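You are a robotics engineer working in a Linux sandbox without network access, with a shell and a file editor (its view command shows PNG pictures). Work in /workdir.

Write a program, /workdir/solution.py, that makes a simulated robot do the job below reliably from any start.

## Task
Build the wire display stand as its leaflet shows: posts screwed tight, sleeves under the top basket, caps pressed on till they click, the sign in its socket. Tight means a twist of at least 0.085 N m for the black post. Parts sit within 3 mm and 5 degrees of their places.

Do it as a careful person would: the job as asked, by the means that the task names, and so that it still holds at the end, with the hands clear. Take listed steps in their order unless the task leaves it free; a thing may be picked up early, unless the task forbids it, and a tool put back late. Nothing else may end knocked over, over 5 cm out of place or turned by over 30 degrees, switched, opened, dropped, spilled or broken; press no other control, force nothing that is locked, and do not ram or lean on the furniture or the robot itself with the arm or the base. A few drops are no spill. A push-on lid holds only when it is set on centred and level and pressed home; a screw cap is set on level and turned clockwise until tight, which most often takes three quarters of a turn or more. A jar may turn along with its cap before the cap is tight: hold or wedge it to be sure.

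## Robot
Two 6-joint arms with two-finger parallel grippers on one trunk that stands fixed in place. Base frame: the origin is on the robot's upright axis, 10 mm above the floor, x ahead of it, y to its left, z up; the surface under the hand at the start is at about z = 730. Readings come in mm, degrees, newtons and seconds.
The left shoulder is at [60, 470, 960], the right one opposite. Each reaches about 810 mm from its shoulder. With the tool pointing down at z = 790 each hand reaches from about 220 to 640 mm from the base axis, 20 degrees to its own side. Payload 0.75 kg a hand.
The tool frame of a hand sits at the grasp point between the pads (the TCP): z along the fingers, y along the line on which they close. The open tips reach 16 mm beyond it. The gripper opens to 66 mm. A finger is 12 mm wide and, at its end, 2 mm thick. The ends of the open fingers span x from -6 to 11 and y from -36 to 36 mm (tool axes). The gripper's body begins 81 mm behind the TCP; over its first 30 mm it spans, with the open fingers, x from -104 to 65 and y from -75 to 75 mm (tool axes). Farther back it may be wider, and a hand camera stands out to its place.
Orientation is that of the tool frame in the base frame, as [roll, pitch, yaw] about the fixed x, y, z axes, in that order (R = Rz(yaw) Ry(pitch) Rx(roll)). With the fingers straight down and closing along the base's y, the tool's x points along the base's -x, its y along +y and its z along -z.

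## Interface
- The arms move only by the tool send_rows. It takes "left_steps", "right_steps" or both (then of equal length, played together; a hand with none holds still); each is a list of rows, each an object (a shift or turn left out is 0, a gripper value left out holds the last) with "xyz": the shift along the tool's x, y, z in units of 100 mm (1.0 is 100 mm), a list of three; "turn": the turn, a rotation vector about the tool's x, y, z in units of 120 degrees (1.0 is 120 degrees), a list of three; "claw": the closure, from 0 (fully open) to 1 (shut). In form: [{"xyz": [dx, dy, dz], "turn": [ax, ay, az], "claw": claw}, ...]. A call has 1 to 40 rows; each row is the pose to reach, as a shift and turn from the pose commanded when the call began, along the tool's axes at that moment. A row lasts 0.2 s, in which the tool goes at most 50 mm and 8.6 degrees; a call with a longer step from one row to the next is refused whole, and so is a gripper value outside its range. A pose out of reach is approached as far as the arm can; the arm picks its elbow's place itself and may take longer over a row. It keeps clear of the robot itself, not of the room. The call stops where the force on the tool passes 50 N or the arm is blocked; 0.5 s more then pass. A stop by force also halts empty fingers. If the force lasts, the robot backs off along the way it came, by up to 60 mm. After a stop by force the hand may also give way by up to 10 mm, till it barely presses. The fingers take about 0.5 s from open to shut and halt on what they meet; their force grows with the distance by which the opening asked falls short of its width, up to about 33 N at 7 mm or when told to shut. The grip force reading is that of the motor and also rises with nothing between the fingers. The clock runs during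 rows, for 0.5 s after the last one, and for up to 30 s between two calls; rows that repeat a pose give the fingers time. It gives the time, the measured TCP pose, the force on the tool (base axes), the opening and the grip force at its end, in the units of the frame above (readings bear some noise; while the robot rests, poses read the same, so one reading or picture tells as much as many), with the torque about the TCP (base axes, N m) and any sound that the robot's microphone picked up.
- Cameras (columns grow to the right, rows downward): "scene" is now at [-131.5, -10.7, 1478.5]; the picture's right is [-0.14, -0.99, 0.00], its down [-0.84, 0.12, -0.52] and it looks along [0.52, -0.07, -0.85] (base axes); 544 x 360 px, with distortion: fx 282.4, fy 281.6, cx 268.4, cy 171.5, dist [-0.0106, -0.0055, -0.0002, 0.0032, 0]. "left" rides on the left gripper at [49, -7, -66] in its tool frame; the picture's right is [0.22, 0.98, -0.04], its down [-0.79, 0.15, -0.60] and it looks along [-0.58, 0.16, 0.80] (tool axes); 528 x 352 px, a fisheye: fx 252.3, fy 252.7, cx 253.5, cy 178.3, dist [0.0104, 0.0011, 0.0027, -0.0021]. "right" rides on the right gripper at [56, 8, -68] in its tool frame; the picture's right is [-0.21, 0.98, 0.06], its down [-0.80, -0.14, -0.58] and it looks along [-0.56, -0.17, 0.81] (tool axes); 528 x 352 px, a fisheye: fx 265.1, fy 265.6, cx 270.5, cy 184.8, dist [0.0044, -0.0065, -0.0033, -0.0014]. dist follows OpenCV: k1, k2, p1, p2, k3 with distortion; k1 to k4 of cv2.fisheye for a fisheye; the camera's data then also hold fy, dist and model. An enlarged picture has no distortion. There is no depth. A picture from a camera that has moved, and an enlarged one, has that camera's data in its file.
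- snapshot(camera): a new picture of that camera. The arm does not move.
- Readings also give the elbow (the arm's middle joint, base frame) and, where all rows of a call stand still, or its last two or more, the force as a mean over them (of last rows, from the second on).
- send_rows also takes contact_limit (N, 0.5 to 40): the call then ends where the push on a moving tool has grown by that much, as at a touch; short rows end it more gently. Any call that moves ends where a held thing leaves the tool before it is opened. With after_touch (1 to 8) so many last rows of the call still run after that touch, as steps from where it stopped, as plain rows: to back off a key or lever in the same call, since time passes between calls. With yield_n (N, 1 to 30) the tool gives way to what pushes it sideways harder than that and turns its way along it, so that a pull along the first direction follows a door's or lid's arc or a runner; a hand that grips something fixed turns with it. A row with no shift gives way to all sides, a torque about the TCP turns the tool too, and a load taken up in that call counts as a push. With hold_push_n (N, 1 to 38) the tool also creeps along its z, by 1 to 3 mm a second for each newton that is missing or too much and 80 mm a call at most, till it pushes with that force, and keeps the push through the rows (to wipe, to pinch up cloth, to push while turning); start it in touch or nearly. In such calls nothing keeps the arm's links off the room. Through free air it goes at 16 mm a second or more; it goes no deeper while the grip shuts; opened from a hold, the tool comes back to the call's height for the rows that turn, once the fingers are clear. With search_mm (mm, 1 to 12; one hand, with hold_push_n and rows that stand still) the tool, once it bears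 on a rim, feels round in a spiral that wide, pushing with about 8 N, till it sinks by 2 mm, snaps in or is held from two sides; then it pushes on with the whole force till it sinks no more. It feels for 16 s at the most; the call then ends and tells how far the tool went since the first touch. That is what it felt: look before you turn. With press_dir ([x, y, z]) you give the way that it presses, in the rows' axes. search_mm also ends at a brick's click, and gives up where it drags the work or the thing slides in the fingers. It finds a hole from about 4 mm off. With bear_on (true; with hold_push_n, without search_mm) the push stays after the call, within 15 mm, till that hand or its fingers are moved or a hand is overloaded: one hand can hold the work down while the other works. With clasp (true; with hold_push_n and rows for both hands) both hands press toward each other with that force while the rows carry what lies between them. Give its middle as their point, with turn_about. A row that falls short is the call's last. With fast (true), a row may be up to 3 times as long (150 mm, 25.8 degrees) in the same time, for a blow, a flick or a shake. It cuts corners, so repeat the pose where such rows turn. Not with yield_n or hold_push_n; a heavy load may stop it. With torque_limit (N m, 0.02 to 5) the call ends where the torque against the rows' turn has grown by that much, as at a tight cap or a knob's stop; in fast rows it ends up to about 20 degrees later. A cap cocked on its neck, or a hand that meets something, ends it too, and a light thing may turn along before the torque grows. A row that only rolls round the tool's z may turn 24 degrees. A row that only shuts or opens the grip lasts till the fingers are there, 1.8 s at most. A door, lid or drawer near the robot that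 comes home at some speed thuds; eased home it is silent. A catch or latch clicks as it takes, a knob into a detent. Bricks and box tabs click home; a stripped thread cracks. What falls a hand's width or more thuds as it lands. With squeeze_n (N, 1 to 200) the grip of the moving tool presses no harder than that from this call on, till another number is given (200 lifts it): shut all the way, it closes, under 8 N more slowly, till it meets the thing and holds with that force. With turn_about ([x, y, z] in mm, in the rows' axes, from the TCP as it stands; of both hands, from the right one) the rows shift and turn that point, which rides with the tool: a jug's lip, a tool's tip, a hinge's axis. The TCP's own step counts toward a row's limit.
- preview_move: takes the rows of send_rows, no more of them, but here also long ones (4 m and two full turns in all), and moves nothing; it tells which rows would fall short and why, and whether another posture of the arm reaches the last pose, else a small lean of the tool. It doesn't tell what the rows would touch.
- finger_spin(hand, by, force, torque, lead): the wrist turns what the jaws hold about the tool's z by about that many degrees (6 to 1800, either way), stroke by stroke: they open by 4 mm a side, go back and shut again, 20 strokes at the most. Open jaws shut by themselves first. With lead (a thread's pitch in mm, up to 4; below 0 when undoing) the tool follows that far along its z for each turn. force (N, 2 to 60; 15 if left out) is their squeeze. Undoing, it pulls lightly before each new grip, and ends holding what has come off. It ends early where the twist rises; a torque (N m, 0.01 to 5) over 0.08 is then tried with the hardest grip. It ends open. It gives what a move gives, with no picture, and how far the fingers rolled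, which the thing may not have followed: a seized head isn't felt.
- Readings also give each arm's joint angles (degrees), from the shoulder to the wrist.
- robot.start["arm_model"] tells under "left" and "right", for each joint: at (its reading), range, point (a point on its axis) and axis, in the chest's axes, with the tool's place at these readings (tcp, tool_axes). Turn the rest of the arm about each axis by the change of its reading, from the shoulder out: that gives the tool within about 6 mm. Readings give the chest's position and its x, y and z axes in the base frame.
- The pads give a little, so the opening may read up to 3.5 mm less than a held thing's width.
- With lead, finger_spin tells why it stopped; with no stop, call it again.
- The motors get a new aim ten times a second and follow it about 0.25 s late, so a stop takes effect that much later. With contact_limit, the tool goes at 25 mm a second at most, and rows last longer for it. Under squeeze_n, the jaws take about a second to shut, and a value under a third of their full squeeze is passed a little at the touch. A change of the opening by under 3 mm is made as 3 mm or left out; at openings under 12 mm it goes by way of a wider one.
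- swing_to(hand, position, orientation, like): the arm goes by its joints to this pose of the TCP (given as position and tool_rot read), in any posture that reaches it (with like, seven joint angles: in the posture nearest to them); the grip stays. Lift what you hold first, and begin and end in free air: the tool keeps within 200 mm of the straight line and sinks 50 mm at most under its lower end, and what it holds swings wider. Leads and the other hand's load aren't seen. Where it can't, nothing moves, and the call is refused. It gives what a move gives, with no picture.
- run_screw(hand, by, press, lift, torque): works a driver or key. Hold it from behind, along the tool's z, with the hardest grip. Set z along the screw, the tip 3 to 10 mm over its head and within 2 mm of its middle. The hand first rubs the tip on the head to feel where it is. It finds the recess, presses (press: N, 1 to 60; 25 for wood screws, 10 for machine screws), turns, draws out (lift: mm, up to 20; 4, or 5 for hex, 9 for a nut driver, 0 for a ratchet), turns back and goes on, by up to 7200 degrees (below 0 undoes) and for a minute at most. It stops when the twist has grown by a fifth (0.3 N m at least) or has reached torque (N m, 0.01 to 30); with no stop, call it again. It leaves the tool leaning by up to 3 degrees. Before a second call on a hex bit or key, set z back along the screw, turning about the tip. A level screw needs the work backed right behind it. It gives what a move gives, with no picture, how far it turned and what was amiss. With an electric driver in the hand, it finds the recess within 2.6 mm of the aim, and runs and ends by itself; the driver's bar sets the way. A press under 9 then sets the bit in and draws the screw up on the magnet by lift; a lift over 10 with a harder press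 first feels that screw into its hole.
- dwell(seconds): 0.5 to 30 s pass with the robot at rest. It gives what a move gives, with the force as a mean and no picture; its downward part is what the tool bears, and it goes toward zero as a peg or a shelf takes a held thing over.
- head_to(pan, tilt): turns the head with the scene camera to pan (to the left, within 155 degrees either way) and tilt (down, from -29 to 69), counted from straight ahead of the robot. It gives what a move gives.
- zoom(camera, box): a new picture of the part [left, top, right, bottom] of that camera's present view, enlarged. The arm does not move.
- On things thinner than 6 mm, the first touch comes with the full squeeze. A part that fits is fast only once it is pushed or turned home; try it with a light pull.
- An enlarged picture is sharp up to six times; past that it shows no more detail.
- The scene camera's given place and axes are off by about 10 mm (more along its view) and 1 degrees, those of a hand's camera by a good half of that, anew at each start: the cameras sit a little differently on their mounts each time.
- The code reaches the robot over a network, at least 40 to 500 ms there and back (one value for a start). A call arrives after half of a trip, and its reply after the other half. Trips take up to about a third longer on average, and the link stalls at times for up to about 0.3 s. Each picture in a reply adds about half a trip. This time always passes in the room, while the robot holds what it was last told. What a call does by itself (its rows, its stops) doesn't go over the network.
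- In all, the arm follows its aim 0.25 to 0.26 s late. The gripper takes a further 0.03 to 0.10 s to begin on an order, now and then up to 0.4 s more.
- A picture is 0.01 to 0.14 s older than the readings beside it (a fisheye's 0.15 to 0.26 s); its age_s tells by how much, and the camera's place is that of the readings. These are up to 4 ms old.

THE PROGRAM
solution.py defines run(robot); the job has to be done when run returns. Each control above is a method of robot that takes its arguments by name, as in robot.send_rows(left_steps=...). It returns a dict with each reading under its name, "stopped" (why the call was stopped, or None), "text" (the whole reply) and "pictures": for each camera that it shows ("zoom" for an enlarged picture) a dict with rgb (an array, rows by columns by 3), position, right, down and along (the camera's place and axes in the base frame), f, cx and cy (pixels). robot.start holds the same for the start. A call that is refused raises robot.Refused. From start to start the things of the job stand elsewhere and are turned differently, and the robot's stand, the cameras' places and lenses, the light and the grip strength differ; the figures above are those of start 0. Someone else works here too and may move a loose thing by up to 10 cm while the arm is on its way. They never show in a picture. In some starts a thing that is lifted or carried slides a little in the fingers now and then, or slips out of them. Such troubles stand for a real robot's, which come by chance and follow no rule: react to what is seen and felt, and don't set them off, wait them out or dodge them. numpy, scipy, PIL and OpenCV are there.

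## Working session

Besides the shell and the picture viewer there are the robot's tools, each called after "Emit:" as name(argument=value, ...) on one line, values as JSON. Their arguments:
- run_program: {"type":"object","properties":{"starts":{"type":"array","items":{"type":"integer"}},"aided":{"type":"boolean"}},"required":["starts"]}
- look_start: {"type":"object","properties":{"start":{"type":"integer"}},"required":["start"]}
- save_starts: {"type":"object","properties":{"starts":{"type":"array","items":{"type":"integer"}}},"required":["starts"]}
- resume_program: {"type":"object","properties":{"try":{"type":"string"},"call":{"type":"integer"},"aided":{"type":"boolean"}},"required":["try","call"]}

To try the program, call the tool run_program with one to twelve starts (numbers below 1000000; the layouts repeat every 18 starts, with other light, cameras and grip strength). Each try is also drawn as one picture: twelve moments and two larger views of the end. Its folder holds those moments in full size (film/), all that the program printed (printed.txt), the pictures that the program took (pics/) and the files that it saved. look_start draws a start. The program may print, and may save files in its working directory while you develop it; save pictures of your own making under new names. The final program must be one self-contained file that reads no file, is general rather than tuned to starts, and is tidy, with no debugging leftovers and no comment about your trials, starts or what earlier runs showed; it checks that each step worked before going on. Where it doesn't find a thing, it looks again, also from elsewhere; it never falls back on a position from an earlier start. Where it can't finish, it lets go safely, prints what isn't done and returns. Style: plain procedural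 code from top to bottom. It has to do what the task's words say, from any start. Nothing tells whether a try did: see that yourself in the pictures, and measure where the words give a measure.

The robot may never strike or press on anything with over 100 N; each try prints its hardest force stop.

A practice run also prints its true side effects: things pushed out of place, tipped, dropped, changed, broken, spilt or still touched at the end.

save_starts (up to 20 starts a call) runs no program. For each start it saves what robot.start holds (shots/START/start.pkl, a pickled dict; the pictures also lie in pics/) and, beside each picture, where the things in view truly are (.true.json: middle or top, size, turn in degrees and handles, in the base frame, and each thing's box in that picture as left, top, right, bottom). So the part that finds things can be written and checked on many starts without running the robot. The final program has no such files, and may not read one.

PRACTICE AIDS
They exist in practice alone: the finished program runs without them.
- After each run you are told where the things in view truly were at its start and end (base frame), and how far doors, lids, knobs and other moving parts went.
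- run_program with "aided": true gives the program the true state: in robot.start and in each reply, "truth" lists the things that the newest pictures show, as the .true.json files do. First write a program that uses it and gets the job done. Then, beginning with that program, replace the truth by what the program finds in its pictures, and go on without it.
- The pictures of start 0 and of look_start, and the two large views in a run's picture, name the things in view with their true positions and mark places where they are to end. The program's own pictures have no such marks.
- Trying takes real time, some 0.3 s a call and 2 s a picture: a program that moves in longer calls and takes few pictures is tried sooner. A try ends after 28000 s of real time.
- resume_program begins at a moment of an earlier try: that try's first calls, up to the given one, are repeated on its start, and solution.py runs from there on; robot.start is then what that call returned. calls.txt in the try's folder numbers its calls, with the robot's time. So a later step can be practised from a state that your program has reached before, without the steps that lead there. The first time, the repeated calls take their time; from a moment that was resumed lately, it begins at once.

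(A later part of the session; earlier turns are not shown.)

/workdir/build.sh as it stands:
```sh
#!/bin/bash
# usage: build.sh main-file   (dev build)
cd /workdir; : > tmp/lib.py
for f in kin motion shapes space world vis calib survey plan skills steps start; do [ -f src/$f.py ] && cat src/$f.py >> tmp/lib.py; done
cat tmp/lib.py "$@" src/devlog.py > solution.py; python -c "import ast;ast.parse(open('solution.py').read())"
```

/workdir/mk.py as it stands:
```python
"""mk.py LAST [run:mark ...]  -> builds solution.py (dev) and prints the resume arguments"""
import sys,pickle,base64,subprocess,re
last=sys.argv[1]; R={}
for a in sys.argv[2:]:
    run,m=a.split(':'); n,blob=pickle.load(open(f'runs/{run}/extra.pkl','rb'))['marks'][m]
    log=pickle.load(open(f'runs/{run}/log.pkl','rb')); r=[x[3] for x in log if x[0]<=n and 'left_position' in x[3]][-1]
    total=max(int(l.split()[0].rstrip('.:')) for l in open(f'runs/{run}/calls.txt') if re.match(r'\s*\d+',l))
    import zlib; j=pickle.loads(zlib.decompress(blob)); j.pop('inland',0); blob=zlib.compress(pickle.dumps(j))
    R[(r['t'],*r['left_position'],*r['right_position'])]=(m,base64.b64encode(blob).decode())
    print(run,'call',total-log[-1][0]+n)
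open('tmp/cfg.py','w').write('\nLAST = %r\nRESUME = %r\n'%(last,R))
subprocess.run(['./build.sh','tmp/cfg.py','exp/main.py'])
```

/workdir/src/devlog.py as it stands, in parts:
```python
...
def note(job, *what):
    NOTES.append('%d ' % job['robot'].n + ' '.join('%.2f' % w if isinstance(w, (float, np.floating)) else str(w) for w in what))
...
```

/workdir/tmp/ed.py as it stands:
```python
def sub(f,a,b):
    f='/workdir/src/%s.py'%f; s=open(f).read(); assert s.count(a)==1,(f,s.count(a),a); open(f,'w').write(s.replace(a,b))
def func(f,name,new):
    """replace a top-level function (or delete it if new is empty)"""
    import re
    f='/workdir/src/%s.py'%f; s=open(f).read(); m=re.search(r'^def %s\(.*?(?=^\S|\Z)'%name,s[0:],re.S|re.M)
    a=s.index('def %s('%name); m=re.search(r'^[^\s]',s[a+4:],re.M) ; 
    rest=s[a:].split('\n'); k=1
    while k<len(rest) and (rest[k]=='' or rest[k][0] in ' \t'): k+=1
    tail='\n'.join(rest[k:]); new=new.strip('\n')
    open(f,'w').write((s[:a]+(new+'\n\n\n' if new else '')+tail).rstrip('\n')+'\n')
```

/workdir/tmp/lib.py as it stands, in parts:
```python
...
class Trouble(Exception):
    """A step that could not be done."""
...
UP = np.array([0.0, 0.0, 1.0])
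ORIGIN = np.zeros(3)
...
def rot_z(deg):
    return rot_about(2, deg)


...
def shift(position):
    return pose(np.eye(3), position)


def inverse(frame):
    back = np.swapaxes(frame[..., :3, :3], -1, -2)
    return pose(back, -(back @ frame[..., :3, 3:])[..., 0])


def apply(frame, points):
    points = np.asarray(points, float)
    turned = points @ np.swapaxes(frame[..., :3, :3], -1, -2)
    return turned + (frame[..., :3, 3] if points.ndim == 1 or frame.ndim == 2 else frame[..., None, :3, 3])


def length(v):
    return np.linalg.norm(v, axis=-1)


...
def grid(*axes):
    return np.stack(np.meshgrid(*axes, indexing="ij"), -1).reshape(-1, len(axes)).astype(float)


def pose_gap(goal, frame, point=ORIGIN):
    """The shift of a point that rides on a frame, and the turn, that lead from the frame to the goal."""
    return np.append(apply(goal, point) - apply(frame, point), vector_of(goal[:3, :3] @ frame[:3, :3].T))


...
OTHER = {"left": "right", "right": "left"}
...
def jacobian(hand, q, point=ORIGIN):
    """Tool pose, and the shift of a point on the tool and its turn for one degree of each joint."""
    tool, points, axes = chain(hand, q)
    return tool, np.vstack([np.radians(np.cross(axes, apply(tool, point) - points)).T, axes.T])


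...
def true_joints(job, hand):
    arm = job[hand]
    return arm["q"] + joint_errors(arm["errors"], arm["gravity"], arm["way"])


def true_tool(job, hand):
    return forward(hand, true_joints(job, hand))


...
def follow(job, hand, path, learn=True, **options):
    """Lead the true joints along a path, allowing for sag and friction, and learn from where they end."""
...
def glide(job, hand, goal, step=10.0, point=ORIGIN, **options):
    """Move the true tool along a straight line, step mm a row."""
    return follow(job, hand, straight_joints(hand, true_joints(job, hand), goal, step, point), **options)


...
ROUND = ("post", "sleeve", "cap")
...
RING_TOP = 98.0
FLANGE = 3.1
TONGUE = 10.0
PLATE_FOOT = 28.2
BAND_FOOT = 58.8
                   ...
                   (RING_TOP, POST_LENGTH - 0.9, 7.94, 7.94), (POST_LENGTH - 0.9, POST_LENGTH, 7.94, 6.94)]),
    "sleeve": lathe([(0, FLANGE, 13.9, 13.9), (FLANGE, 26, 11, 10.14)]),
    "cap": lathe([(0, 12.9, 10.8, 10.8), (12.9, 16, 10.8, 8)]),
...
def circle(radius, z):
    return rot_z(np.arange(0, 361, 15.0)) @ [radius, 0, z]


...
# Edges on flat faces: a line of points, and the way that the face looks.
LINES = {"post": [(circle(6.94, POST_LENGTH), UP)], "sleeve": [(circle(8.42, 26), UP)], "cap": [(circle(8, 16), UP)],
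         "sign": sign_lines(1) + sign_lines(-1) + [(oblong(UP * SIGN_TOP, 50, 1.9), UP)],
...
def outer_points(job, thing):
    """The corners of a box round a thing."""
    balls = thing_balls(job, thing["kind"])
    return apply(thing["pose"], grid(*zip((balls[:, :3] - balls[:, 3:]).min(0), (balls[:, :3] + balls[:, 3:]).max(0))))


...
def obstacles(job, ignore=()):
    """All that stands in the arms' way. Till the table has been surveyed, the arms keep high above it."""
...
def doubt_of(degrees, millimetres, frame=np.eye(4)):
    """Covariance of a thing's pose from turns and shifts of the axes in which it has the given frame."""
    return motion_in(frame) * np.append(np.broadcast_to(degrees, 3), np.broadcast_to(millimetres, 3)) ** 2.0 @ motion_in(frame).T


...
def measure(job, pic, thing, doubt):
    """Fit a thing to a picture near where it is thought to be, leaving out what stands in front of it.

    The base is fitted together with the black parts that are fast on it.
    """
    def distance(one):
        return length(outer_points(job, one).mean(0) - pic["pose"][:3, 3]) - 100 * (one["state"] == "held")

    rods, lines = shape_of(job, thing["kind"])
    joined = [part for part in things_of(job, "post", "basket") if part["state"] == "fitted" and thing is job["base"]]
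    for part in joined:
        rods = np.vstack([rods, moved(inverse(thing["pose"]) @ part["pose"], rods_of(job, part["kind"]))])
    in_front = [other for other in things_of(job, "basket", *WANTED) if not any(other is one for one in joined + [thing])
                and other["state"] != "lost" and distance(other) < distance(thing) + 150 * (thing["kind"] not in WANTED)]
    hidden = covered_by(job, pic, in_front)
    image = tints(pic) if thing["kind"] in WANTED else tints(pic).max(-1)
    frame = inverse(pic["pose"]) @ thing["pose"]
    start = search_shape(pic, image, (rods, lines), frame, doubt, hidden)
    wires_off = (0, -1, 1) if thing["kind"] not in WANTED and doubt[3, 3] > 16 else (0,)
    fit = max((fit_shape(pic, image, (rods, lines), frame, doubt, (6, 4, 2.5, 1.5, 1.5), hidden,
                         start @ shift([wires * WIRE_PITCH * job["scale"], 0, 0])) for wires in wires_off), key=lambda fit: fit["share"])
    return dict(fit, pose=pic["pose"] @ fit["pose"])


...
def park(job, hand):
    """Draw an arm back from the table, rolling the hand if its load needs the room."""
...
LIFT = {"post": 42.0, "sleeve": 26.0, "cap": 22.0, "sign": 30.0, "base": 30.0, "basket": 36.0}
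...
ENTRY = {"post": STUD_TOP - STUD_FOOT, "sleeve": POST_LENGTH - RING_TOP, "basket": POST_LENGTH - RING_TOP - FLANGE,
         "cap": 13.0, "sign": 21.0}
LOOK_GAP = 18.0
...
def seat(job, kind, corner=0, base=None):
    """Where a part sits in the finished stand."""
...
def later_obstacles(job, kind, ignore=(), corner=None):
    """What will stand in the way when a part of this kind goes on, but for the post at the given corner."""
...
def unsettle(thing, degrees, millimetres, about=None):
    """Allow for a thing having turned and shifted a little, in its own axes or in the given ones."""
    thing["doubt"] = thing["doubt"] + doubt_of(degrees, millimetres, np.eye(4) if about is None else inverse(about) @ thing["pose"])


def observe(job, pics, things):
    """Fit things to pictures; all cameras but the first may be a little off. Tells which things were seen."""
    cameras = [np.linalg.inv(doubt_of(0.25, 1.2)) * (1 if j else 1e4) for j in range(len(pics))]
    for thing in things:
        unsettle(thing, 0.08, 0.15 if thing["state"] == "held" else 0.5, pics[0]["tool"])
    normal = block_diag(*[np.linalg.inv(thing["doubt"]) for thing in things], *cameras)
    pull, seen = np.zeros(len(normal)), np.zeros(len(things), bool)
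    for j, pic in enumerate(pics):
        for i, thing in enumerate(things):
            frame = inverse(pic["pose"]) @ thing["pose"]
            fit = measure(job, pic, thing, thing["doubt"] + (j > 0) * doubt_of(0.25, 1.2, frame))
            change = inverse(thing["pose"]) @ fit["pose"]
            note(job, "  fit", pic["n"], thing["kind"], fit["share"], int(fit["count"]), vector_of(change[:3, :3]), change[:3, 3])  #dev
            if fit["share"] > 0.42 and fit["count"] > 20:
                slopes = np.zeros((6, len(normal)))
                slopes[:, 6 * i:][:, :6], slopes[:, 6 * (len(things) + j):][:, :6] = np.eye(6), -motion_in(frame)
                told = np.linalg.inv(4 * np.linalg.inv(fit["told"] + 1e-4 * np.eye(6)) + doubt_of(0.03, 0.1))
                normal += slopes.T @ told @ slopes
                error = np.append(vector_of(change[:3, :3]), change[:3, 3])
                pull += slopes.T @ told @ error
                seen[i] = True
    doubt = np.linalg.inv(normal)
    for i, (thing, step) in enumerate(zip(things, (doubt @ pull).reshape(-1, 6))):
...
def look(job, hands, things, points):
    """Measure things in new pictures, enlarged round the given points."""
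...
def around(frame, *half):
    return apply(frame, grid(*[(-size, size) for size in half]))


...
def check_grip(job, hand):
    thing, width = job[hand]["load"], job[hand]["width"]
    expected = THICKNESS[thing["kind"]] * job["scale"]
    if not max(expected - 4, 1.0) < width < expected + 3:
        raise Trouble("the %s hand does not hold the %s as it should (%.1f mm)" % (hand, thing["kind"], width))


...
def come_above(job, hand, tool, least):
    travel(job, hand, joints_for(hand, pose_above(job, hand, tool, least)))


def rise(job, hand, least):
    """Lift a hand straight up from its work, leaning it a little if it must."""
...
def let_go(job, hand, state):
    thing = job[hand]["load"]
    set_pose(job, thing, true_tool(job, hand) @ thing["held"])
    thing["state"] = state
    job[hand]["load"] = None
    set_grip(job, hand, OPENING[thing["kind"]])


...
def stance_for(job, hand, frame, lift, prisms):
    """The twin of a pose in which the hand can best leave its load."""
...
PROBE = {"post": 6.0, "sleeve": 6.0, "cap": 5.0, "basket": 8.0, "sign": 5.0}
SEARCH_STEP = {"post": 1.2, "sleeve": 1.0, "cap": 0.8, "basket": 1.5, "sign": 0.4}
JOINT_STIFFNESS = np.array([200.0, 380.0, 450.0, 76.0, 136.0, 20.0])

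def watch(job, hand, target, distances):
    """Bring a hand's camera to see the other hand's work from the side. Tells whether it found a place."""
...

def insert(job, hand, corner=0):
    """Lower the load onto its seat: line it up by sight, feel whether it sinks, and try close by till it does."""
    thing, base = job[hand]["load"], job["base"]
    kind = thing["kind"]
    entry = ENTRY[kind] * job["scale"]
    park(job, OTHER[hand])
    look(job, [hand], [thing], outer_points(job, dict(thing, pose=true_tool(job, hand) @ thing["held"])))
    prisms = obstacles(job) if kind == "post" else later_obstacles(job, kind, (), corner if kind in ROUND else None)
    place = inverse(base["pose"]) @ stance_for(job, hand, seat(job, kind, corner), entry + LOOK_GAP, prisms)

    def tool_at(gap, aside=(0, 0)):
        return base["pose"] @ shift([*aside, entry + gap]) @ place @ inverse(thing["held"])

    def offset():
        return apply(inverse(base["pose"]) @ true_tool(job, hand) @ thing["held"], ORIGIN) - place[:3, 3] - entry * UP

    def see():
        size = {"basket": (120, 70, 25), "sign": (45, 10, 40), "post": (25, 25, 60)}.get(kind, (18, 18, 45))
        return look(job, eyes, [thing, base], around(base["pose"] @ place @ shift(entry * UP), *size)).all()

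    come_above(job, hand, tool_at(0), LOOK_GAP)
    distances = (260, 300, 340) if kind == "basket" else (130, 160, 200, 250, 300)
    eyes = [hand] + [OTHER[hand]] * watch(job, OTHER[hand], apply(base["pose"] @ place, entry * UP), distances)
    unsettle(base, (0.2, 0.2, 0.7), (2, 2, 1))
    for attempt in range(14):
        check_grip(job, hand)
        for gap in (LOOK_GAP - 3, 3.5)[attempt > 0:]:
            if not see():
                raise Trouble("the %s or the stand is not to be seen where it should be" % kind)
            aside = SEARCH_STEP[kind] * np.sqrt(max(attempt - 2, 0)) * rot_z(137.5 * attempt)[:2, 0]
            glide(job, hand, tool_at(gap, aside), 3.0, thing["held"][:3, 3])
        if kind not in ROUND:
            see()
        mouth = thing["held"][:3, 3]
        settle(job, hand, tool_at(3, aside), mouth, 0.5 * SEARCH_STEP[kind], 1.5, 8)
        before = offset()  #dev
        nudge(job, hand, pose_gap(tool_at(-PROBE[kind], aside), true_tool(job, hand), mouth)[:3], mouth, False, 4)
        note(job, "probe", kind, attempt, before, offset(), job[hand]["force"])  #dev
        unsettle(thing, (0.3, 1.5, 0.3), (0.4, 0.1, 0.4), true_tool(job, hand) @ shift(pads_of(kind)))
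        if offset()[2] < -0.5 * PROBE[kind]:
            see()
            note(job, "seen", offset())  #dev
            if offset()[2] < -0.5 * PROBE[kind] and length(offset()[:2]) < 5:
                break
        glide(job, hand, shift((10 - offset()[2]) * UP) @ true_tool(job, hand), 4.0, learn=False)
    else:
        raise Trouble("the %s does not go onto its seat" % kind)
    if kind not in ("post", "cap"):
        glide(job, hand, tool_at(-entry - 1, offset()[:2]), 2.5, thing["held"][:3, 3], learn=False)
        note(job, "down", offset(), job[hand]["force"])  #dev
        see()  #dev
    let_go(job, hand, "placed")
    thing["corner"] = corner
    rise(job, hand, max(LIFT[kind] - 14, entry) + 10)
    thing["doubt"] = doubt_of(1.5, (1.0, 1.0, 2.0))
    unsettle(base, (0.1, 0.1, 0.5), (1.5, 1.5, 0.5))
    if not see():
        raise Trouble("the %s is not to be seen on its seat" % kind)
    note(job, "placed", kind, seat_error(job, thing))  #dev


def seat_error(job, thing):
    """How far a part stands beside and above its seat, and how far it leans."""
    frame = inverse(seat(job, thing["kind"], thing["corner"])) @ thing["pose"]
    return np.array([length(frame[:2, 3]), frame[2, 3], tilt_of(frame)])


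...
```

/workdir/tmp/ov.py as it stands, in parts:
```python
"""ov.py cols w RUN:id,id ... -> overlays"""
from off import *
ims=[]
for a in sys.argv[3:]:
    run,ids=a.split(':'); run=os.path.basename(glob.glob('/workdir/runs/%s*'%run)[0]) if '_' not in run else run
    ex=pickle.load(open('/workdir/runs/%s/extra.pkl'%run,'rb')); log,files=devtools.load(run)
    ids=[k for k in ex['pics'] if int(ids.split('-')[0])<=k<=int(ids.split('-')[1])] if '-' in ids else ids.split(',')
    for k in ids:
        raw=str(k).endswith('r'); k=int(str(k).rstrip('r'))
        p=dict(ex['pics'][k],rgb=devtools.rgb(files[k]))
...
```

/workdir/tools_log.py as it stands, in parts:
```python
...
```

```bash
cd /workdir; awk '/MARK sleeve2/{f=1} f||!/  fit/' runs/032*/notes.txt
```

```text
0 fetch sleeve 1 right 4.29 44.00
11 close in sleeve [-0.46  0.62  0.27]
12 grip right sleeve 19.20 [-0.32  0.   -0.07]
13 MARK has-sleeve1
34 probe sleeve 0 [-0.18 -0.36  2.27] [ 0.43 -0.42 -2.87] [-3.  -4.9  0.5]
42 probe sleeve 1 [-0.35  0.28  4.33] [ 0.03 -0.56 -7.94] [ -7.5 -12.2  -1.2]
45 seen [ 0.06 -0.38 -8.02]
46 down [ -0.48   0.58 -48.86] [4.3 6.7 7.5]
54 placed sleeve [0.96 1.3  0.07]
54 MARK on-sleeve1
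54 MARK sleeve1
54 fetch sleeve 2 right 3.19 32.00
65 close in sleeve [ 0.17  0.05 -0.87]
66 grip right sleeve 19.20 [0.51 0.   0.71]
67 MARK has-sleeve2
83 probe sleeve 0 [0.33 0.27 3.75] [-1.43  0.36 -1.45] [-4.9 -9.5  2.8]
94 probe sleeve 1 [-0.21 -0.27  4.2 ] [ 0.46  0.01 -8.27] [1.4 4.1 2.2]
97 seen [ 0.63 -0.07 -8.55]
98 down [ -0.65  -0.39 -48.76] [3.  4.9 9.4]
106 placed sleeve [0.4  0.6  0.16]
106 MARK on-sleeve2
106 MARK sleeve2
106 fetch basket 0 right 1.04 8.46
112   fit 112 basket 0.72 829 [ 0.5  -0.06  0.13] [ 6.89  0.65 -3.18]
115   fit 115 basket 0.73 549 [0.2  0.04 0.04] [ 0.34 -0.85 -0.8 ]
116 close in basket [-0.45  0.2   0.33]
117 grip right basket 3.10 [-0.22  0.   -0.3 ]
118 MARK has-basket0
120   fit 120 basket 0.87 619 [-0.1  -1.45  0.39] [ 0.44 -0.97 -2.93]
128   fit 127 basket 0.15 103 [ 0.02  0.03 -0.01] [-0.08  0.05 -0.  ]
128   fit 127 base 0.74 169 [-0.02 -0.01  0.01] [ 1.57 -1.86 -0.11]
128   fit 128 basket 0.85 941 [-0.9   0.04  0.06] [ 0.51 -1.12 -5.56]
128   fit 128 base 0.94 803 [ 0.34 -0.04 -0.04] [ 1.76 -0.25  0.08]
132   fit 131 basket 0.15 103 [ 0.03  0.03 -0.  ] [0.05 0.07 0.16]
132   fit 131 base 0.47 120 [-0.02 -0.06  0.06] [ 0.66 -0.5  -0.33]
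132   fit 132 basket 0.84 981 [-0.37  0.23 -0.13] [ 0.24 -0.44 -4.39]
132   fit 132 base 0.91 681 [-0.04  0.28 -0.11] [-1.01 -1.07 -3.61]
136   fit 135 basket 0.14 96 [ 0.02  0.03 -0.01] [-0.01  0.1   0.21]
136   fit 135 base 0.54 142 [-0.02 -0.04  0.02] [ 0.27 -0.31 -0.3 ]
136   fit 136 basket 0.85 961 [-0.36  0.22 -0.12] [ 0.34 -0.4  -4.53]
136   fit 136 base 0.92 623 [-0.07  0.34 -0.1 ] [-1.29 -1.24 -3.67]
139 probe basket 0 [ 0.22 -0.11  4.29] [-1.51  1.57 -5.91] [-0.4 -0.4  0.4]
142   fit 141 basket 0.67 459 [-0.55 -0.65 -0.17] [ 0.92  0.53 -3.95]
142   fit 141 base 0.49 122 [-0.01 -0.03  0.  ] [ 0.25 -0.11 -0.33]
142   fit 142 basket 0.85 958 [-0.25  0.26 -0.14] [ 0.35 -0.28 -3.94]
142   fit 142 base 0.92 578 [-0.13  0.34 -0.09] [-1.22 -1.31 -3.7 ]
142 seen [ -0.64   2.42 -10.54]
143 down [ -4.63   4.23 -25.16] [ 0.8 -1.1 20.3]
146   fit 145 basket 0.26 166 [ 0.05 -0.05 -0.07] [ 0.07 -0.01 -0.19]
146   fit 145 base 0.68 176 [0.01 0.   0.  ] [-0.76  0.02 -0.32]
146   fit 146 basket 0.81 879 [-0.95 -0.98  0.34] [-0.2  -1.66 -1.75]
146   fit 146 base 0.91 514 [-0.04  0.39 -0.01] [-2.71  0.39 -2.63]
151   fit 150 basket 0.83 514 [-1.16 -1.24 -0.19] [-0.05 -1.46 -2.28]
151   fit 150 base 0.78 195 [-0.04 -0.02 -0.05] [ 0.71 -1.8  -0.18]
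151   fit 151 basket 0.86 853 [-0.64 -1.04 -0.15] [-0.32 -1.06 -2.02]
151   fit 151 base 0.92 524 [-0.09  0.2   0.11] [-1.04 -1.   -1.96]
151 placed basket [ 3.1  19.11  0.35]
151 MARK on-basket0
151 MARK basket0
151 fetch cap 0 right 0.53 4.00
158   fit 158 cap 0.89 302 [ 0.05 -0.22  0.01] [-0.7   0.4  -2.41]
161   fit 161 cap 0.92 321 [-0.14  0.17 -0.05] [ 0.42  0.21 -1.64]
162 close in cap [0.07 0.1  0.19]
163 grip right cap 18.90 [-0.13  0.   -0.18]
164 MARK has-cap0
166   fit 166 cap 0.97 197 [-0.18  0.21 -0.01] [ 0.24  0.24 -0.41]
174   fit 173 cap 0.98 147 [-0.06  0.06  0.02] [ 0.15  0.09 -0.23]
174   fit 173 base 0.34 251 [0.08 0.28 0.23] [-0.64 -0.22 -0.7 ]
174   fit 174 cap 1.00 26 [-0.02  0.2   0.03] [ 0.43 -0.07 -0.95]
174   fit 174 base 0.21 80 [-0.09  0.19  0.14] [ 0.49  0.63 -1.77]
<lambda>:2194 > fit_part:2163 > insert:1930 <run_path>.Trouble: the cap or the stand is not to be seen where it should be
```

```bash
cd /workdir/tmp; python ov.py 3 520 032:120,127,128,146r,150r,151r; cd ..; python tools_log.py 032_start16 117 150 | cut -c1-200
```

```text
117 send_rows {'right_steps': 1, 'squeeze_n': 200} t 1114.0 r p[253.0,37.1,799.2] q[69.7,43.3,74.7,-1.7,53.8,-17.2] F[-1.6,-5.7,2.6] M[0.11,-0.1,0.01] w3.1 g30.6 {}
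118 send_rows {'right_steps': 34} t 1121.5 r p[256.8,37.5,999.4] q[69.6,33.8,52.2,-2.1,85.7,-15.2] F[-3.5,-11.4,-5.5] M[0.19,0.2,0.02] w3.1 g30.8 {}
119 dwell {'seconds': 0.5} t 1122.6 {}
121 send_rows {'right_steps': 20} t 1127.5 r p[383.8,-76.3,999.7] q[49.5,35.3,49.2,2.7,98.7,-123.3] F[-0.4,0.3,-1.7] M[-0.31,-0.06,-0.01] w3.1 g31.1 {}
122 swing_to {} t 1128.3 r p[382.5,-77.6,1000.0] q[49.5,35.3,49.1,2.7,99.2,-123.1] F[2.5,2.3,-2.1] M[-0.38,0.09,-0.04] w3.1 g31.0 {}
123 dwell {'seconds': 0.5} t 1129.4 {}
124 send_rows {'left_steps': 1, 'squeeze_n': 200} t 1130.2 l p[303.6,332.9,1012.3] q[30.1,-29.7,130.3,-1.2,55.3,0.6] F[2.6,-2.1,0.6] M[0.05,0.1,-0.02] w65.5 g0.0 {}
125 swing_to {} t 1131.8 l p[289.6,122.2,1064.8] q[58.0,-7.2,102.1,-3.5,56.4,35.7] F[-2.8,5.7,-3.3] M[-0.19,-0.06,-0.06] w65.5 g0.0 {}
126 dwell {'seconds': 0.5} t 1132.9 {}
129 send_rows {'right_steps': 10} t 1136.1 r p[381.2,-77.8,971.2] q[49.9,34.3,56.3,2.0,92.6,-123.9] F[11.7,12.3,-1.2] M[-0.34,0.17,-0.01] w3.1 g30.7 {}
130 dwell {'seconds': 0.5} t 1137.2 {}
133 send_rows {'right_steps': 4} t 1139.2 r p[381.4,-79.0,961.5] q[49.9,33.8,59.2,1.6,89.8,-124.2] F[9.2,11.3,-1.9] M[-0.32,0.17,-0.02] w3.1 g30.8 {}
134 dwell {'seconds': 0.5} t 1140.3 {}
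137 send_rows {'right_steps': 1} t 1141.7 r p[381.5,-79.4,961.4] q[49.9,33.7,59.4,1.5,89.7,-124.1] F[-2.5,-3.7,-4.9] M[-0.39,0.17,-0.01] w3.1 g31.2 {}
138 send_rows {'right_steps': 1} t 1142.5 r p[381.6,-78.5,962.0] q[50.0,33.7,59.2,1.5,89.7,-123.9] F[-3.2,-4.7,-4.2] M[-0.32,0.1,-0.01] w3.1 g30.8 {}
139 send_rows {'right_steps': 4} t 1144.0 r p[383.2,-76.8,952.6] q[50.0,34.7,59.3,1.5,88.9,-123.9] F[-0.4,-0.4,0.4] M[-0.4,0.1,-0.01] w3.1 g30.9 {}
140 dwell {'seconds': 0.5} t 1145.1 {}
143 send_rows {'right_steps': 15} t 1149.4 r p[385.0,-74.2,931.1] q[49.8,34.0,64.5,2.1,82.0,-125.4] F[0.8,-1.1,20.3] M[-0.47,0.18,-0.04] w3.8 g30.3 {}
144 dwell {'seconds': 0.5} t 1150.5 {}
147 send_rows {'right_steps': 1, 'squeeze_n': 200} t 1152.1 r p[384.2,-75.4,915.5] q[49.8,35.2,65.5,2.1,81.0,-125.8] F[1.3,0.8,2.7] M[-0.14,0.11,-0.01] w17.8 g0.0 {}
148 send_rows {'right_steps': 15} t 1155.8 r p[386.0,-74.2,1000.0] q[49.8,34.8,49.9,1.9,97.0,-124.0] F[-7.3,-9.1,-4.4] M[0.09,-0.14,0.01] w17.8 g0.1 {}
149 dwell {'seconds': 0.5} t 1156.9 {}
```

View /workdir/tmp/s.png

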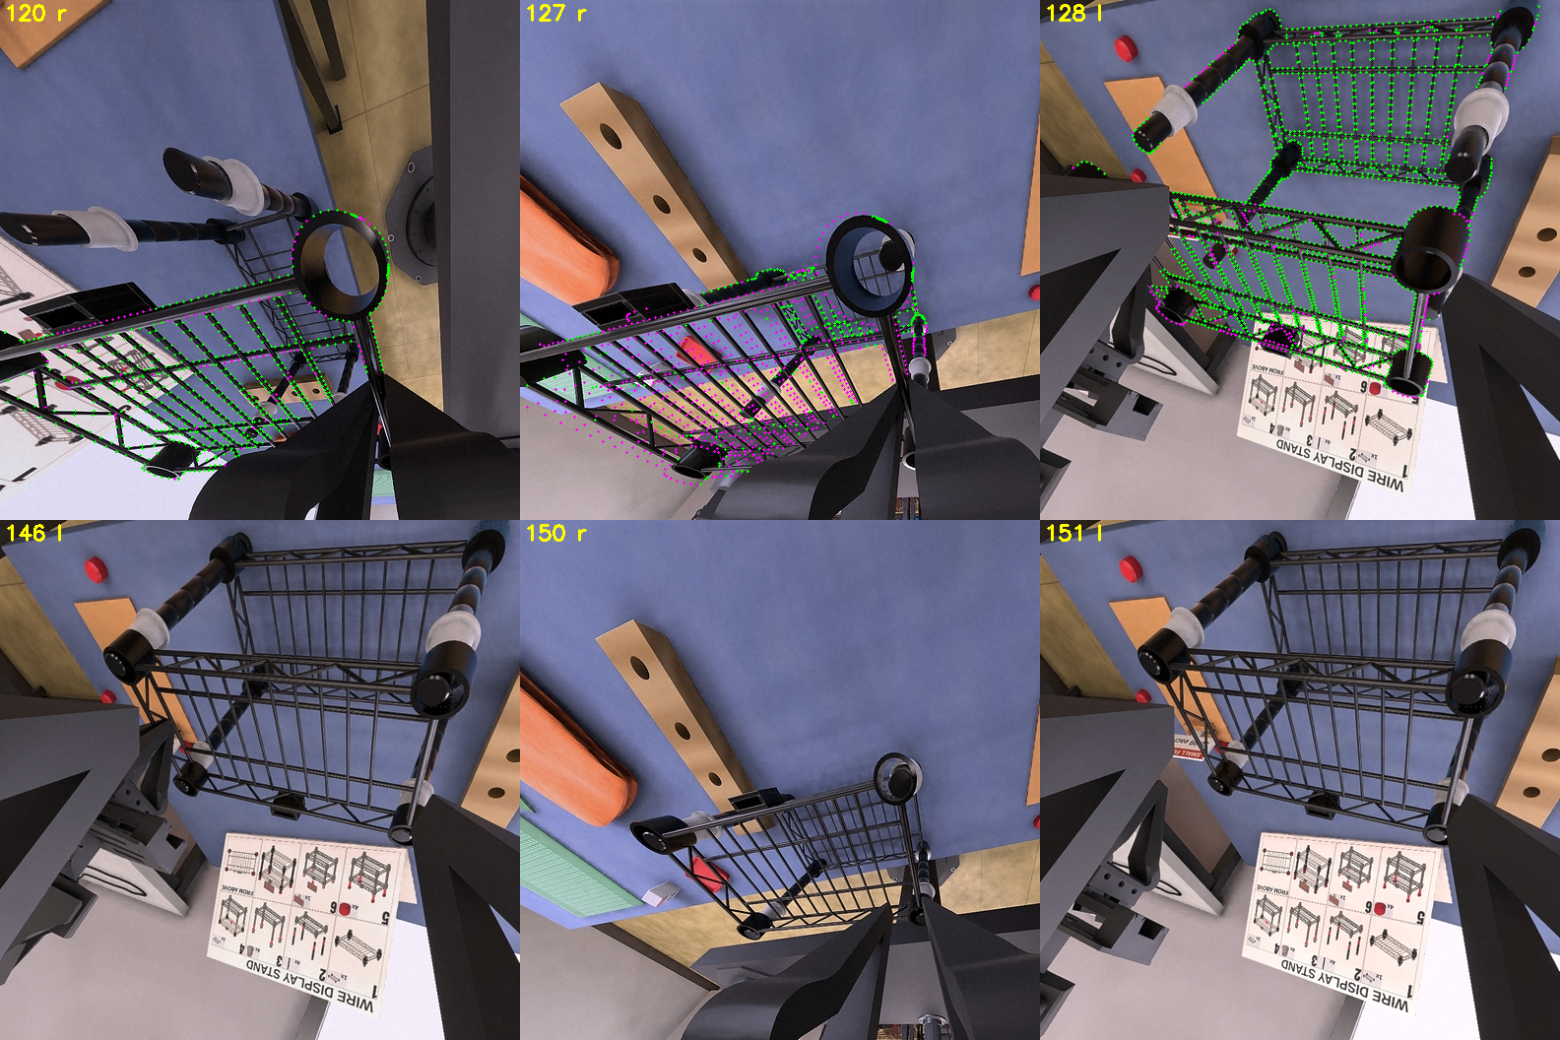

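```bash
cd /workdir/tmp; cat > e.py <<'E'
from ed import *
func('motion','nudge','''
def nudge(job, hand, wanted, point=ORIGIN, lever=0.0, learn=True, rows=1):
    """Shift and turn the tool a little, by as few joints as will do it, since each joint that moves adds its error.

    The shift is that of the given point of the tool; a degree of turn counts as lever millimetres.
    """
    q = true_joints(job, hand)
    weight = np.append([1.0, 1.0, 0.3], lever * np.array([0.3, 0.3, 1.0]))
    slopes = jacobian(hand, q, point)[1] * weight[:, None]
    choices = []
    for used in grid(*[(0, 1)] * 6):
        step = np.linalg.lstsq(np.vstack([slopes * used, 0.4 * np.eye(6)]), np.append(wanted * weight, np.zeros(6)), rcond=None)[0]
        cost = length(slopes @ step - wanted * weight) ** 2 + used @ [0.12, 0.1, 0.2, 0.6, 0.2, 0.1] + 0.4 * step @ step
        choices.append((cost, step))
    return follow(job, hand, np.linspace(q, q + min(choices, key=lambda choice: choice[0])[1], rows + 1)[1:], learn)
''')
func('motion','settle','''
def settle(job, hand, goal, point=ORIGIN, within=0.8, height=1.5, tries=5, lever=0.0):
    """Creep till a point of the tool stands where the goal pose puts it. Returns what is still missing."""
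    for attempt in range(tries + 1):
        gap = pose_gap(goal, true_tool(job, hand), point)
        there = np.hypot(length(gap[:2]), lever * gap[5]) < within and abs(gap[2]) + lever * length(gap[3:5]) / 2 < height
        aligned = length(gap[3:]) < 1.2 or attempt > 1
        if attempt == tries or job[hand]["force"][2] > 15 or (there and aligned):
            return gap[:3]
        if aligned and length(gap[:3]) < 6:
            nudge(job, hand, gap, point, lever)
        else:
            glide(job, hand, goal, 6.0, point)
''')
sub('skills','''def observe(job, pics, things):
    """Fit things to pictures; all cameras but the first may be a little off. Tells which things were seen."""
    cameras = [np.linalg.inv(doubt_of(0.25, 1.2)) * (1 if j else 1e4) for j in range(len(pics))]
    for thing in things:
        unsettle(thing, 0.08, 0.15 if thing["state"] == "held" else 0.5, pics[0]["tool"])
''','''def is_good(fit):
    return fit["share"] > 0.42 and fit["count"] > 20


def fits_of(job, pics, thing):
    """Fit a thing to each picture. If one of them shows it badly, see whether it has slipped or been pushed."""
    tries = []
    for degrees, millimetres in ((0.7, 0.6), (4.0, 3.0)) if thing["state"] == "held" else ((0.08, 0.5), (0.8, 2.5)):
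        unsettle(thing, degrees, millimetres, pics[0]["tool"])
        fits = [measure(job, pic, thing, thing["doubt"] + (j > 0) * doubt_of(0.25, 1.2, inverse(pic["pose"]) @ thing["pose"]))
                for j, pic in enumerate(pics)]
        tries.append((sum(fit["share"] for fit in fits) - 0.12 * len(tries), fits, thing["doubt"]))
        if all(fit["share"] > 0.6 or not fit["count"] for fit in fits):
            break
    _, fits, thing["doubt"] = max(tries, key=lambda one: one[0])
    return fits


def observe(job, pics, things):
    """Fit things to pictures; all cameras but the first may be a little off. Tells which things were seen."""
    cameras = [np.linalg.inv(doubt_of(0.25, 1.2)) * (1 if j else 1e4) for j in range(len(pics))]
    fits = [fits_of(job, pics, thing) for thing in things]
''')
sub('skills','''            frame = inverse(pic["pose"]) @ thing["pose"]
            fit = measure(job, pic, thing, thing["doubt"] + (j > 0) * doubt_of(0.25, 1.2, frame))
''','''            frame, fit = inverse(pic["pose"]) @ thing["pose"], fits[i][j]
''')
sub('skills','''            if fit["share"] > 0.42 and fit["count"] > 20:
                slopes''','''            if is_good(fit):
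                slopes''')
func('skills','insert','''
def insert(job, hand, corner=0):
    """Lower the load onto its seat: at each rim line it up by sight, feel whether it sinks, and try close by till it does."""
    thing, base = job[hand]["load"], job["base"]
    kind = thing["kind"]
    rims = np.array([ENTRY[kind]] + [SLEEVE_TOP - FLANGE] * (kind == "basket")) * job["scale"]
    park(job, OTHER[hand])
    look(job, [hand], [thing], outer_points(job, dict(thing, pose=true_tool(job, hand) @ thing["held"])))
    prisms = obstacles(job) if kind == "post" else later_obstacles(job, kind, (), corner if kind in ROUND else None)
    place = inverse(base["pose"]) @ stance_for(job, hand, seat(job, kind, corner), rims[0] + LOOK_GAP, prisms)

    def tool_at(height, aside=(0, 0)):
        return base["pose"] @ shift([*aside, height]) @ place @ inverse(thing["held"])

    def offset():
        return apply(inverse(base["pose"]) @ true_tool(job, hand) @ thing["held"], ORIGIN) - place[:3, 3]

    def see():
        size = {"basket": (120, 70, 25), "sign": (45, 10, 40), "post": (25, 25, 60)}.get(kind, (18, 18, 45))
        if not look(job, eyes, [thing, base], around(base["pose"] @ place @ shift(rims[0] * UP), *size)).all():
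            raise Trouble("the %s or the stand is not to be seen where it should be" % kind)

    def sinks(rim, aside):
        check_grip(job, hand)
        see()
        mouth = thing["held"][:3, 3]
        glide(job, hand, tool_at(rim + 3.5, aside), 3.0, mouth)
        if kind not in ROUND:
            see()
        settle(job, hand, tool_at(rim + 3, aside), mouth, 0.5 * SEARCH_STEP[kind], 1.5, 8, LEVER.get(kind, 0.0))
        before = offset() - rim * UP  #dev
        nudge(job, hand, pose_gap(tool_at(rim - PROBE[kind], aside), true_tool(job, hand), mouth), mouth, LEVER.get(kind, 0.0), False, 4)
        note(job, "probe", kind, attempt, before, offset() - rim * UP, job[hand]["force"])  #dev
        if offset()[2] < rim - 0.5 * PROBE[kind]:
            see()
            note(job, "seen", offset() - rim * UP, pose_gap(thing["pose"], base["pose"] @ place)[3:])  #dev
        return offset()[2] < rim - 0.5 * PROBE[kind] and length(offset()[:2]) < 5

    come_above(job, hand, tool_at(rims[0]), LOOK_GAP)
    distances = (260, 300, 340) if kind == "basket" else (130, 160, 200, 250, 300)
    eyes = [hand] + [OTHER[hand]] * watch(job, OTHER[hand], apply(base["pose"] @ place, rims[0] * UP), distances)
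    unsettle(base, (0.2, 0.2, 0.7), (2, 2, 1))
    see()
    glide(job, hand, tool_at(rims[0] + LOOK_GAP - 3), 3.0)
    for rim in rims:
        for attempt in range(14):
            aside = SEARCH_STEP[kind] * np.sqrt(max(attempt - 2, 0)) * rot_z(137.5 * attempt)[:2, 0]
            if sinks(rim, aside):
                break
            glide(job, hand, shift((rim + 10 - offset()[2]) * UP) @ true_tool(job, hand), 4.0, learn=False)
        else:
            raise Trouble("the %s does not go onto its seat" % kind)
    if kind not in ("post", "cap"):
        glide(job, hand, tool_at(-1, aside), 2.5, thing["held"][:3, 3], learn=False)
        note(job, "down", offset(), job[hand]["force"])  #dev
    let_go(job, hand, "placed")
    thing["corner"] = corner
    rise(job, hand, max(LIFT[kind] - 14, rims[0]) + 10)
    thing["doubt"] = doubt_of(1.5, (1.0, 1.0, 2.0))
    unsettle(base, (0.1, 0.1, 0.5), (1.5, 1.5, 0.5))
    see()
    note(job, "placed", kind, seat_error(job, thing))  #dev
''')
sub('skills','''JOINT_STIFFNESS =''','''LEVER = {"basket": 1.5, "sign": 0.15}
JOINT_STIFFNESS =''')
sub('shapes','''FLANGE = 3.1
''','''FLANGE = 3.1
SLEEVE_TOP = 26.0
''')
sub('shapes','(FLANGE, 26, 11','(FLANGE, SLEEVE_TOP, 11')
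sub('shapes','circle(8.42, 26)','circle(8.42, SLEEVE_TOP)')
E
python e.py; cd ..; python mk.py cap0 032_start16:has-basket0
```

```text
032_start16 call 780
```

Emit:
resume_program(try="032_start16", call=780)

```text
start 16: the program ran to its end; ended at 1259 s after 132 calls; force stops 0; side effects: none; picture: runs/033_start16/film.png
truly, at the start (base frame, mm): stand base middle [618.0, -111.0, 774.0], turned -110.0 degrees; top basket middle [450.0, -95.0, 754.0], turned -103.0 degrees; price sign middle [529.0, -288.0, 781.0], turned -90.0 degrees; tapered sleeve middle [337.0, -140.0, 755.0], turned 176.0 degrees; tapered sleeve middle [643.0, -355.0, 755.0], turned -76.0 degrees; tapered sleeve middle [605.0, -325.0, 755.0], turned -111.0 degrees; tapered sleeve middle [440.0, -371.0, 755.0], turned 42.0 degrees; black post middle [453.0, 198.0, 816.0], turned -25.0 degrees; post cap middle [479.0, -382.0, 750.0], turned -57.0 degrees; black post middle [503.0, 194.0, 816.0], turned -84.0 degrees; post cap middle [615.0, -264.0, 750.0], turned -34.0 degrees; black post middle [554.0, 190.0, 816.0], turned 34.0 degrees; post cap middle [562.0, -266.0, 752.0], turned -125.0 degrees; black post middle [605.0, 186.0, 816.0], turned 1.0 degrees; post cap middle [326.0, -264.0, 750.0], turned 157.0 degrees; desk lamp middle [495.0, -540.0, 1130.0], turned -137.0 degrees
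truly, at the end (base frame, mm): stand base middle [389.0, 22.0, 774.0], turned -94.0 degrees; top basket middle [390.0, 22.0, 901.0], turned -94.0 degrees; price sign middle [529.0, -288.0, 781.0], turned -90.0 degrees; tapered sleeve middle [452.0, 120.0, 899.0], turned -177.0 degrees; tapered sleeve middle [327.0, -76.0, 899.0], turned -75.0 degrees; tapered sleeve middle [439.0, -83.0, 899.0], turned -35.0 degrees; tapered sleeve middle [340.0, 128.0, 899.0], turned -162.0 degrees; black post middle [327.0, -76.0, 866.0], turned 146.0 degrees; post cap middle [479.0, -382.0, 750.0], turned -57.0 degrees; black post middle [340.0, 127.0, 866.0], turned 117.0 degrees; post cap middle [615.0, -264.0, 750.0], turned -34.0 degrees; black post middle [451.0, 120.0, 866.0], turned -149.0 degrees; post cap middle [562.0, -266.0, 752.0], turned -125.0 degrees; black post middle [438.0, -83.0, 866.0], turned 168.0 degrees; post cap middle [438.0, -84.0, 935.0], turned 161.0 degrees; red tray middle [375.0, 398.0, 748.0], turned -69.0 degrees
real 210 s, cpu 8 s
```

```bash
cd /workdir; cat runs/033*/notes.txt
```

```text
2   fit 2 basket 0.88 625 [-0.1  -1.47  0.4 ] [ 0.44 -1.   -2.93]
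10   fit 9 basket 0.80 564 [-0.1  -0.14  0.03] [-0.11 -0.08 -0.05]
10   fit 9 base 0.74 174 [-0.05 -0.04 -0.04] [ 1.82 -1.77 -0.48]
10   fit 10 basket 0.81 855 [0.31 0.07 0.12] [ 0.48 -1.04  0.84]
10   fit 10 base 0.95 808 [ 0.32 -0.06 -0.01] [ 1.84 -0.68  0.23]
14   fit 13 basket 0.80 571 [-0.11 -0.05 -0.06] [-0.04  0.06  0.03]
14   fit 13 base 0.67 169 [-0.03  0.   -0.02] [ 0.08 -0.2   0.06]
14   fit 14 basket 0.82 951 [0.23 0.1  0.01] [ 0.59 -0.81  0.82]
14   fit 14 base 0.94 697 [ 0.25 -0.   -0.07] [0.29 0.55 0.54]
18   fit 17 basket 0.80 556 [-0.08 -0.01 -0.04] [-0.05  0.08  0.01]
18   fit 17 base 0.64 168 [-0.07 -0.02 -0.  ] [ 0.2  -0.52  0.05]
18   fit 18 basket 0.81 914 [ 0.29  0.14 -0.01] [ 0.55 -0.48  0.76]
18   fit 18 base 0.93 600 [ 0.19  0.02 -0.07] [0.4  0.35 0.56]
24 probe basket 0 [0.14 0.49 2.44] [ 0.61  0.13 -7.33] [-1.8 -3.5 -1.1]
27   fit 26 basket 0.81 544 [-0.11  0.   -0.02] [-0.06  0.01 -0.  ]
27   fit 26 base 0.67 186 [-0.05 -0.02 -0.01] [ 0.28 -0.36  0.01]
27   fit 27 basket 0.83 922 [ 0.28  0.14 -0.01] [ 0.37 -0.59  0.56]
27   fit 27 base 0.92 560 [ 0.21  0.04 -0.08] [0.35 0.47 0.52]
27 seen [ 0.6   0.06 -7.45] [-0.5   0.61 -0.22]
29   fit 28 basket 0.81 546 [-0.1  -0.01 -0.04] [-0.05  0.06  0.01]
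29   fit 28 base 0.68 189 [-0.05 -0.02 -0.01] [ 0.2  -0.36  0.01]
29   fit 29 basket 0.83 924 [ 0.28  0.13 -0.02] [ 0.37 -0.55  0.58]
29   fit 29 base 0.92 560 [ 0.21  0.06 -0.08] [0.21 0.44 0.46]
33   fit 32 basket 0.83 543 [-0.11 -0.01 -0.05] [-0.05  0.1  -0.  ]
33   fit 32 base 0.67 180 [-0.03 -0.01  0.01] [ 0.11 -0.29 -0.09]
33   fit 33 basket 0.82 903 [ 0.27  0.14 -0.06] [ 0.62 -0.28  1.03]
33   fit 33 base 0.92 520 [ 0.2   0.07 -0.1 ] [0.17 0.41 0.4 ]
37 probe basket 0 [-0.11 -0.5   3.28] [-1.77  1.   -2.74] [-2.5 -2.6  2.3]
41   fit 40 basket 0.81 529 [-1.77 -0.12  0.01] [-0.1  -0.28 -0.31]
41   fit 40 base 0.71 184 [-0.02 -0.02 -0.01] [ 0.21 -0.05 -0.01]
41   fit 41 basket 0.82 917 [-1.43  0.1   0.07] [ 0.39 -0.78  0.49]
41   fit 41 base 0.92 547 [ 0.23  0.06 -0.06] [-0.04  0.65  0.63]
45   fit 44 basket 0.81 515 [-0.25  0.06 -0.05] [-0.16  0.09  0.11]
45   fit 44 base 0.70 193 [-0.01 -0.03 -0.01] [ 0.18  0.02 -0.18]
45   fit 45 basket 0.80 874 [ 0.08  0.24 -0.02] [ 0.48 -0.64  1.3 ]
45   fit 45 base 0.92 519 [ 0.19  0.06 -0.07] [0.14 0.42 0.59]
46 probe basket 1 [0.15 0.5  2.63] [-0.35  0.88 -8.33] [-5.2 -6.3 -3. ]
49   fit 48 basket 0.79 532 [-1.23  0.03  0.02] [-0.19 -0.23 -0.14]
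49   fit 48 base 0.67 199 [-0.04 -0.02 -0.02] [ 0.12 -0.15  0.02]
49   fit 49 basket 0.82 851 [-0.84  0.13  0.06] [ 0.65 -0.88  0.91]
49   fit 49 base 0.92 519 [ 0.21  0.03 -0.11] [0.38 0.25 0.6 ]
49 seen [-0.18  0.55 -8.26] [-0.48  1.74 -0.11]
50 down [0.2  0.63 0.55] [ 9.1 10.4 -2. ]
55   fit 54 basket 0.84 552 [-0.42 -0.09 -0.18] [ 0.71 -0.92 -0.55]
55   fit 54 base 0.78 238 [-0.09 -0.   -0.16] [ 1.22 -1.02  0.27]
55   fit 55 basket 0.88 833 [ 0.07 -0.09 -0.02] [ 0.58 -0.49  0.39]
55   fit 55 base 0.91 526 [ 0.26  0.02 -0.11] [0.52 0.22 0.78]
55 placed basket [1.09 0.23 0.1 ]
55 MARK on-basket0
55 MARK basket0
55 fetch cap 0 right 0.53 4.00
61   fit 61 cap 0.90 306 [-0.02 -0.25 -0.03] [-0.43  0.11 -2.35]
64   fit 64 cap 0.92 320 [-0.11  0.17 -0.04] [ 0.16  0.42 -1.6 ]
67 close in cap [-0.05 -0.98 -0.09]
68 grip right cap 18.90 [ 0.67 -0.    0.05]
69 MARK has-cap0
71   fit 71 cap 0.94 194 [0.1  0.13 0.  ] [ 0.71  0.65 -0.34]
79   fit 78 cap 0.95 144 [-0.01  0.07 -0.  ] [ 0.22  0.15 -0.3 ]
79   fit 78 base 0.86 654 [-0.28  0.07 -0.04] [-0.66  1.07  0.69]
79   fit 79 cap 0.97 31 [-0.03  0.19 -0.02] [-0.18  0.07 -1.03]
79   fit 79 base 0.76 283 [0.11 0.24 0.05] [-0.29  1.73  0.04]
83   fit 82 cap 0.94 109 [0.03 0.09 0.01] [-0.04 -0.    0.02]
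83   fit 82 base 0.86 674 [-0.04  0.01 -0.01] [-0.23 -0.19 -0.34]
83   fit 83 cap 0.97 29 [-0.11  0.09 -0.02] [-0.31 -0.28  0.07]
83   fit 83 base 0.71 255 [ 0.09  0.12 -0.03] [ 0.42  0.07 -0.56]
88 probe cap 0 [-0.02 -0.38  2.7 ] [-0.54  0.02 -1.79] [-9.1 -8.9  2.2]
92   fit 91 cap 0.91 96 [-0.01  0.17  0.02] [-0.06  0.01  0.01]
92   fit 91 base 0.86 702 [-0.06 -0.    0.02] [-0.17 -0.21  0.03]
92   fit 92 cap 0.90 26 [-0.13  0.07 -0.02] [-0.27 -0.21  0.06]
92   fit 92 base 0.71 240 [ 0.09  0.07 -0.02] [ 0.64  0.2  -0.32]
102 probe cap 1 [-0.52  0.17  5.68] [ 0.04 -0.37 -6.43] [-3.5 -3.6  1.5]
105   fit 104 cap 0.83 72 [-0.06  0.08 -0.03] [-0.01 -0.02 -0.  ]
105   fit 104 base 0.83 675 [-0.05 -0.06  0.05] [ 0.21 -0.18 -0.34]
105   fit 105 cap 1.00 27 [-0.14  0.05 -0.01] [-0.17 -0.29  0.21]
105   fit 105 base 0.79 246 [ 0.06  0.06 -0.04] [ 0.9   0.24 -0.4 ]
105 seen [-0.03 -0.32 -6.36] [-0.62  0.58  0.13]
110   fit 109 cap 0.90 155 [ 0.41 -0.86 -0.01] [-0.5  -0.21 -1.15]
110   fit 109 base 0.89 608 [ 0.03 -0.04  0.08] [0.41 0.32 0.15]
110   fit 110 cap 0.90 104 [ 0.3  -0.74 -0.06] [-0.99  0.   -1.16]
110   fit 110 base 0.77 242 [ 0.08  0.08 -0.08] [ 0.78  0.39 -0.25]
110 placed cap [0.84 4.48 0.22]
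110 MARK on-cap0
115   fit 115 cap 0.86 116 [ 0.04 -0.04  0.02] [-0.41  0.06 -0.09]
115   fit 115 base 0.89 947 [-0.07 -0.05 -0.04] [ 0.24 -0.1  -0.08]
120 press 4 [ 0.76 -0.7   0.38] [-4.1 -4.4 -1.6] False
121 press 8 [ 0.96 -0.68  0.28] [-0.1 -0.1  3.2] False
122 press 13 [ 1.1  -0.49  0.1 ] [ 5.4  6.5 14.8] False
123 press 18 [ 0.92 -0.74  0.22] [ 1.4  2.4 11.8] False
124 press 24 [ 0.97 -0.59  0.04] [ 4.4  4.  19.2] False
125 press 30 [ 0.81 -0.89 -0.03] [ 5.8  5.8 23.7] False
126 press 36 [ 0.98 -0.98 -0.14] [ 4.6  4.3 25.8] False
127 press 42 [ 1.72 -1.74 -0.47] [-2.4 -4.  24.7] False
132   fit 132 cap 0.87 117 [0.17 0.02 0.  ] [-0.2  -1.24  2.73]
132   fit 132 base 0.89 874 [-0.02  0.04 -0.  ] [-0.26 -0.3   0.31]
132 pressed [ True  True] [0.94 2.23 0.07]
132 MARK cap0
```

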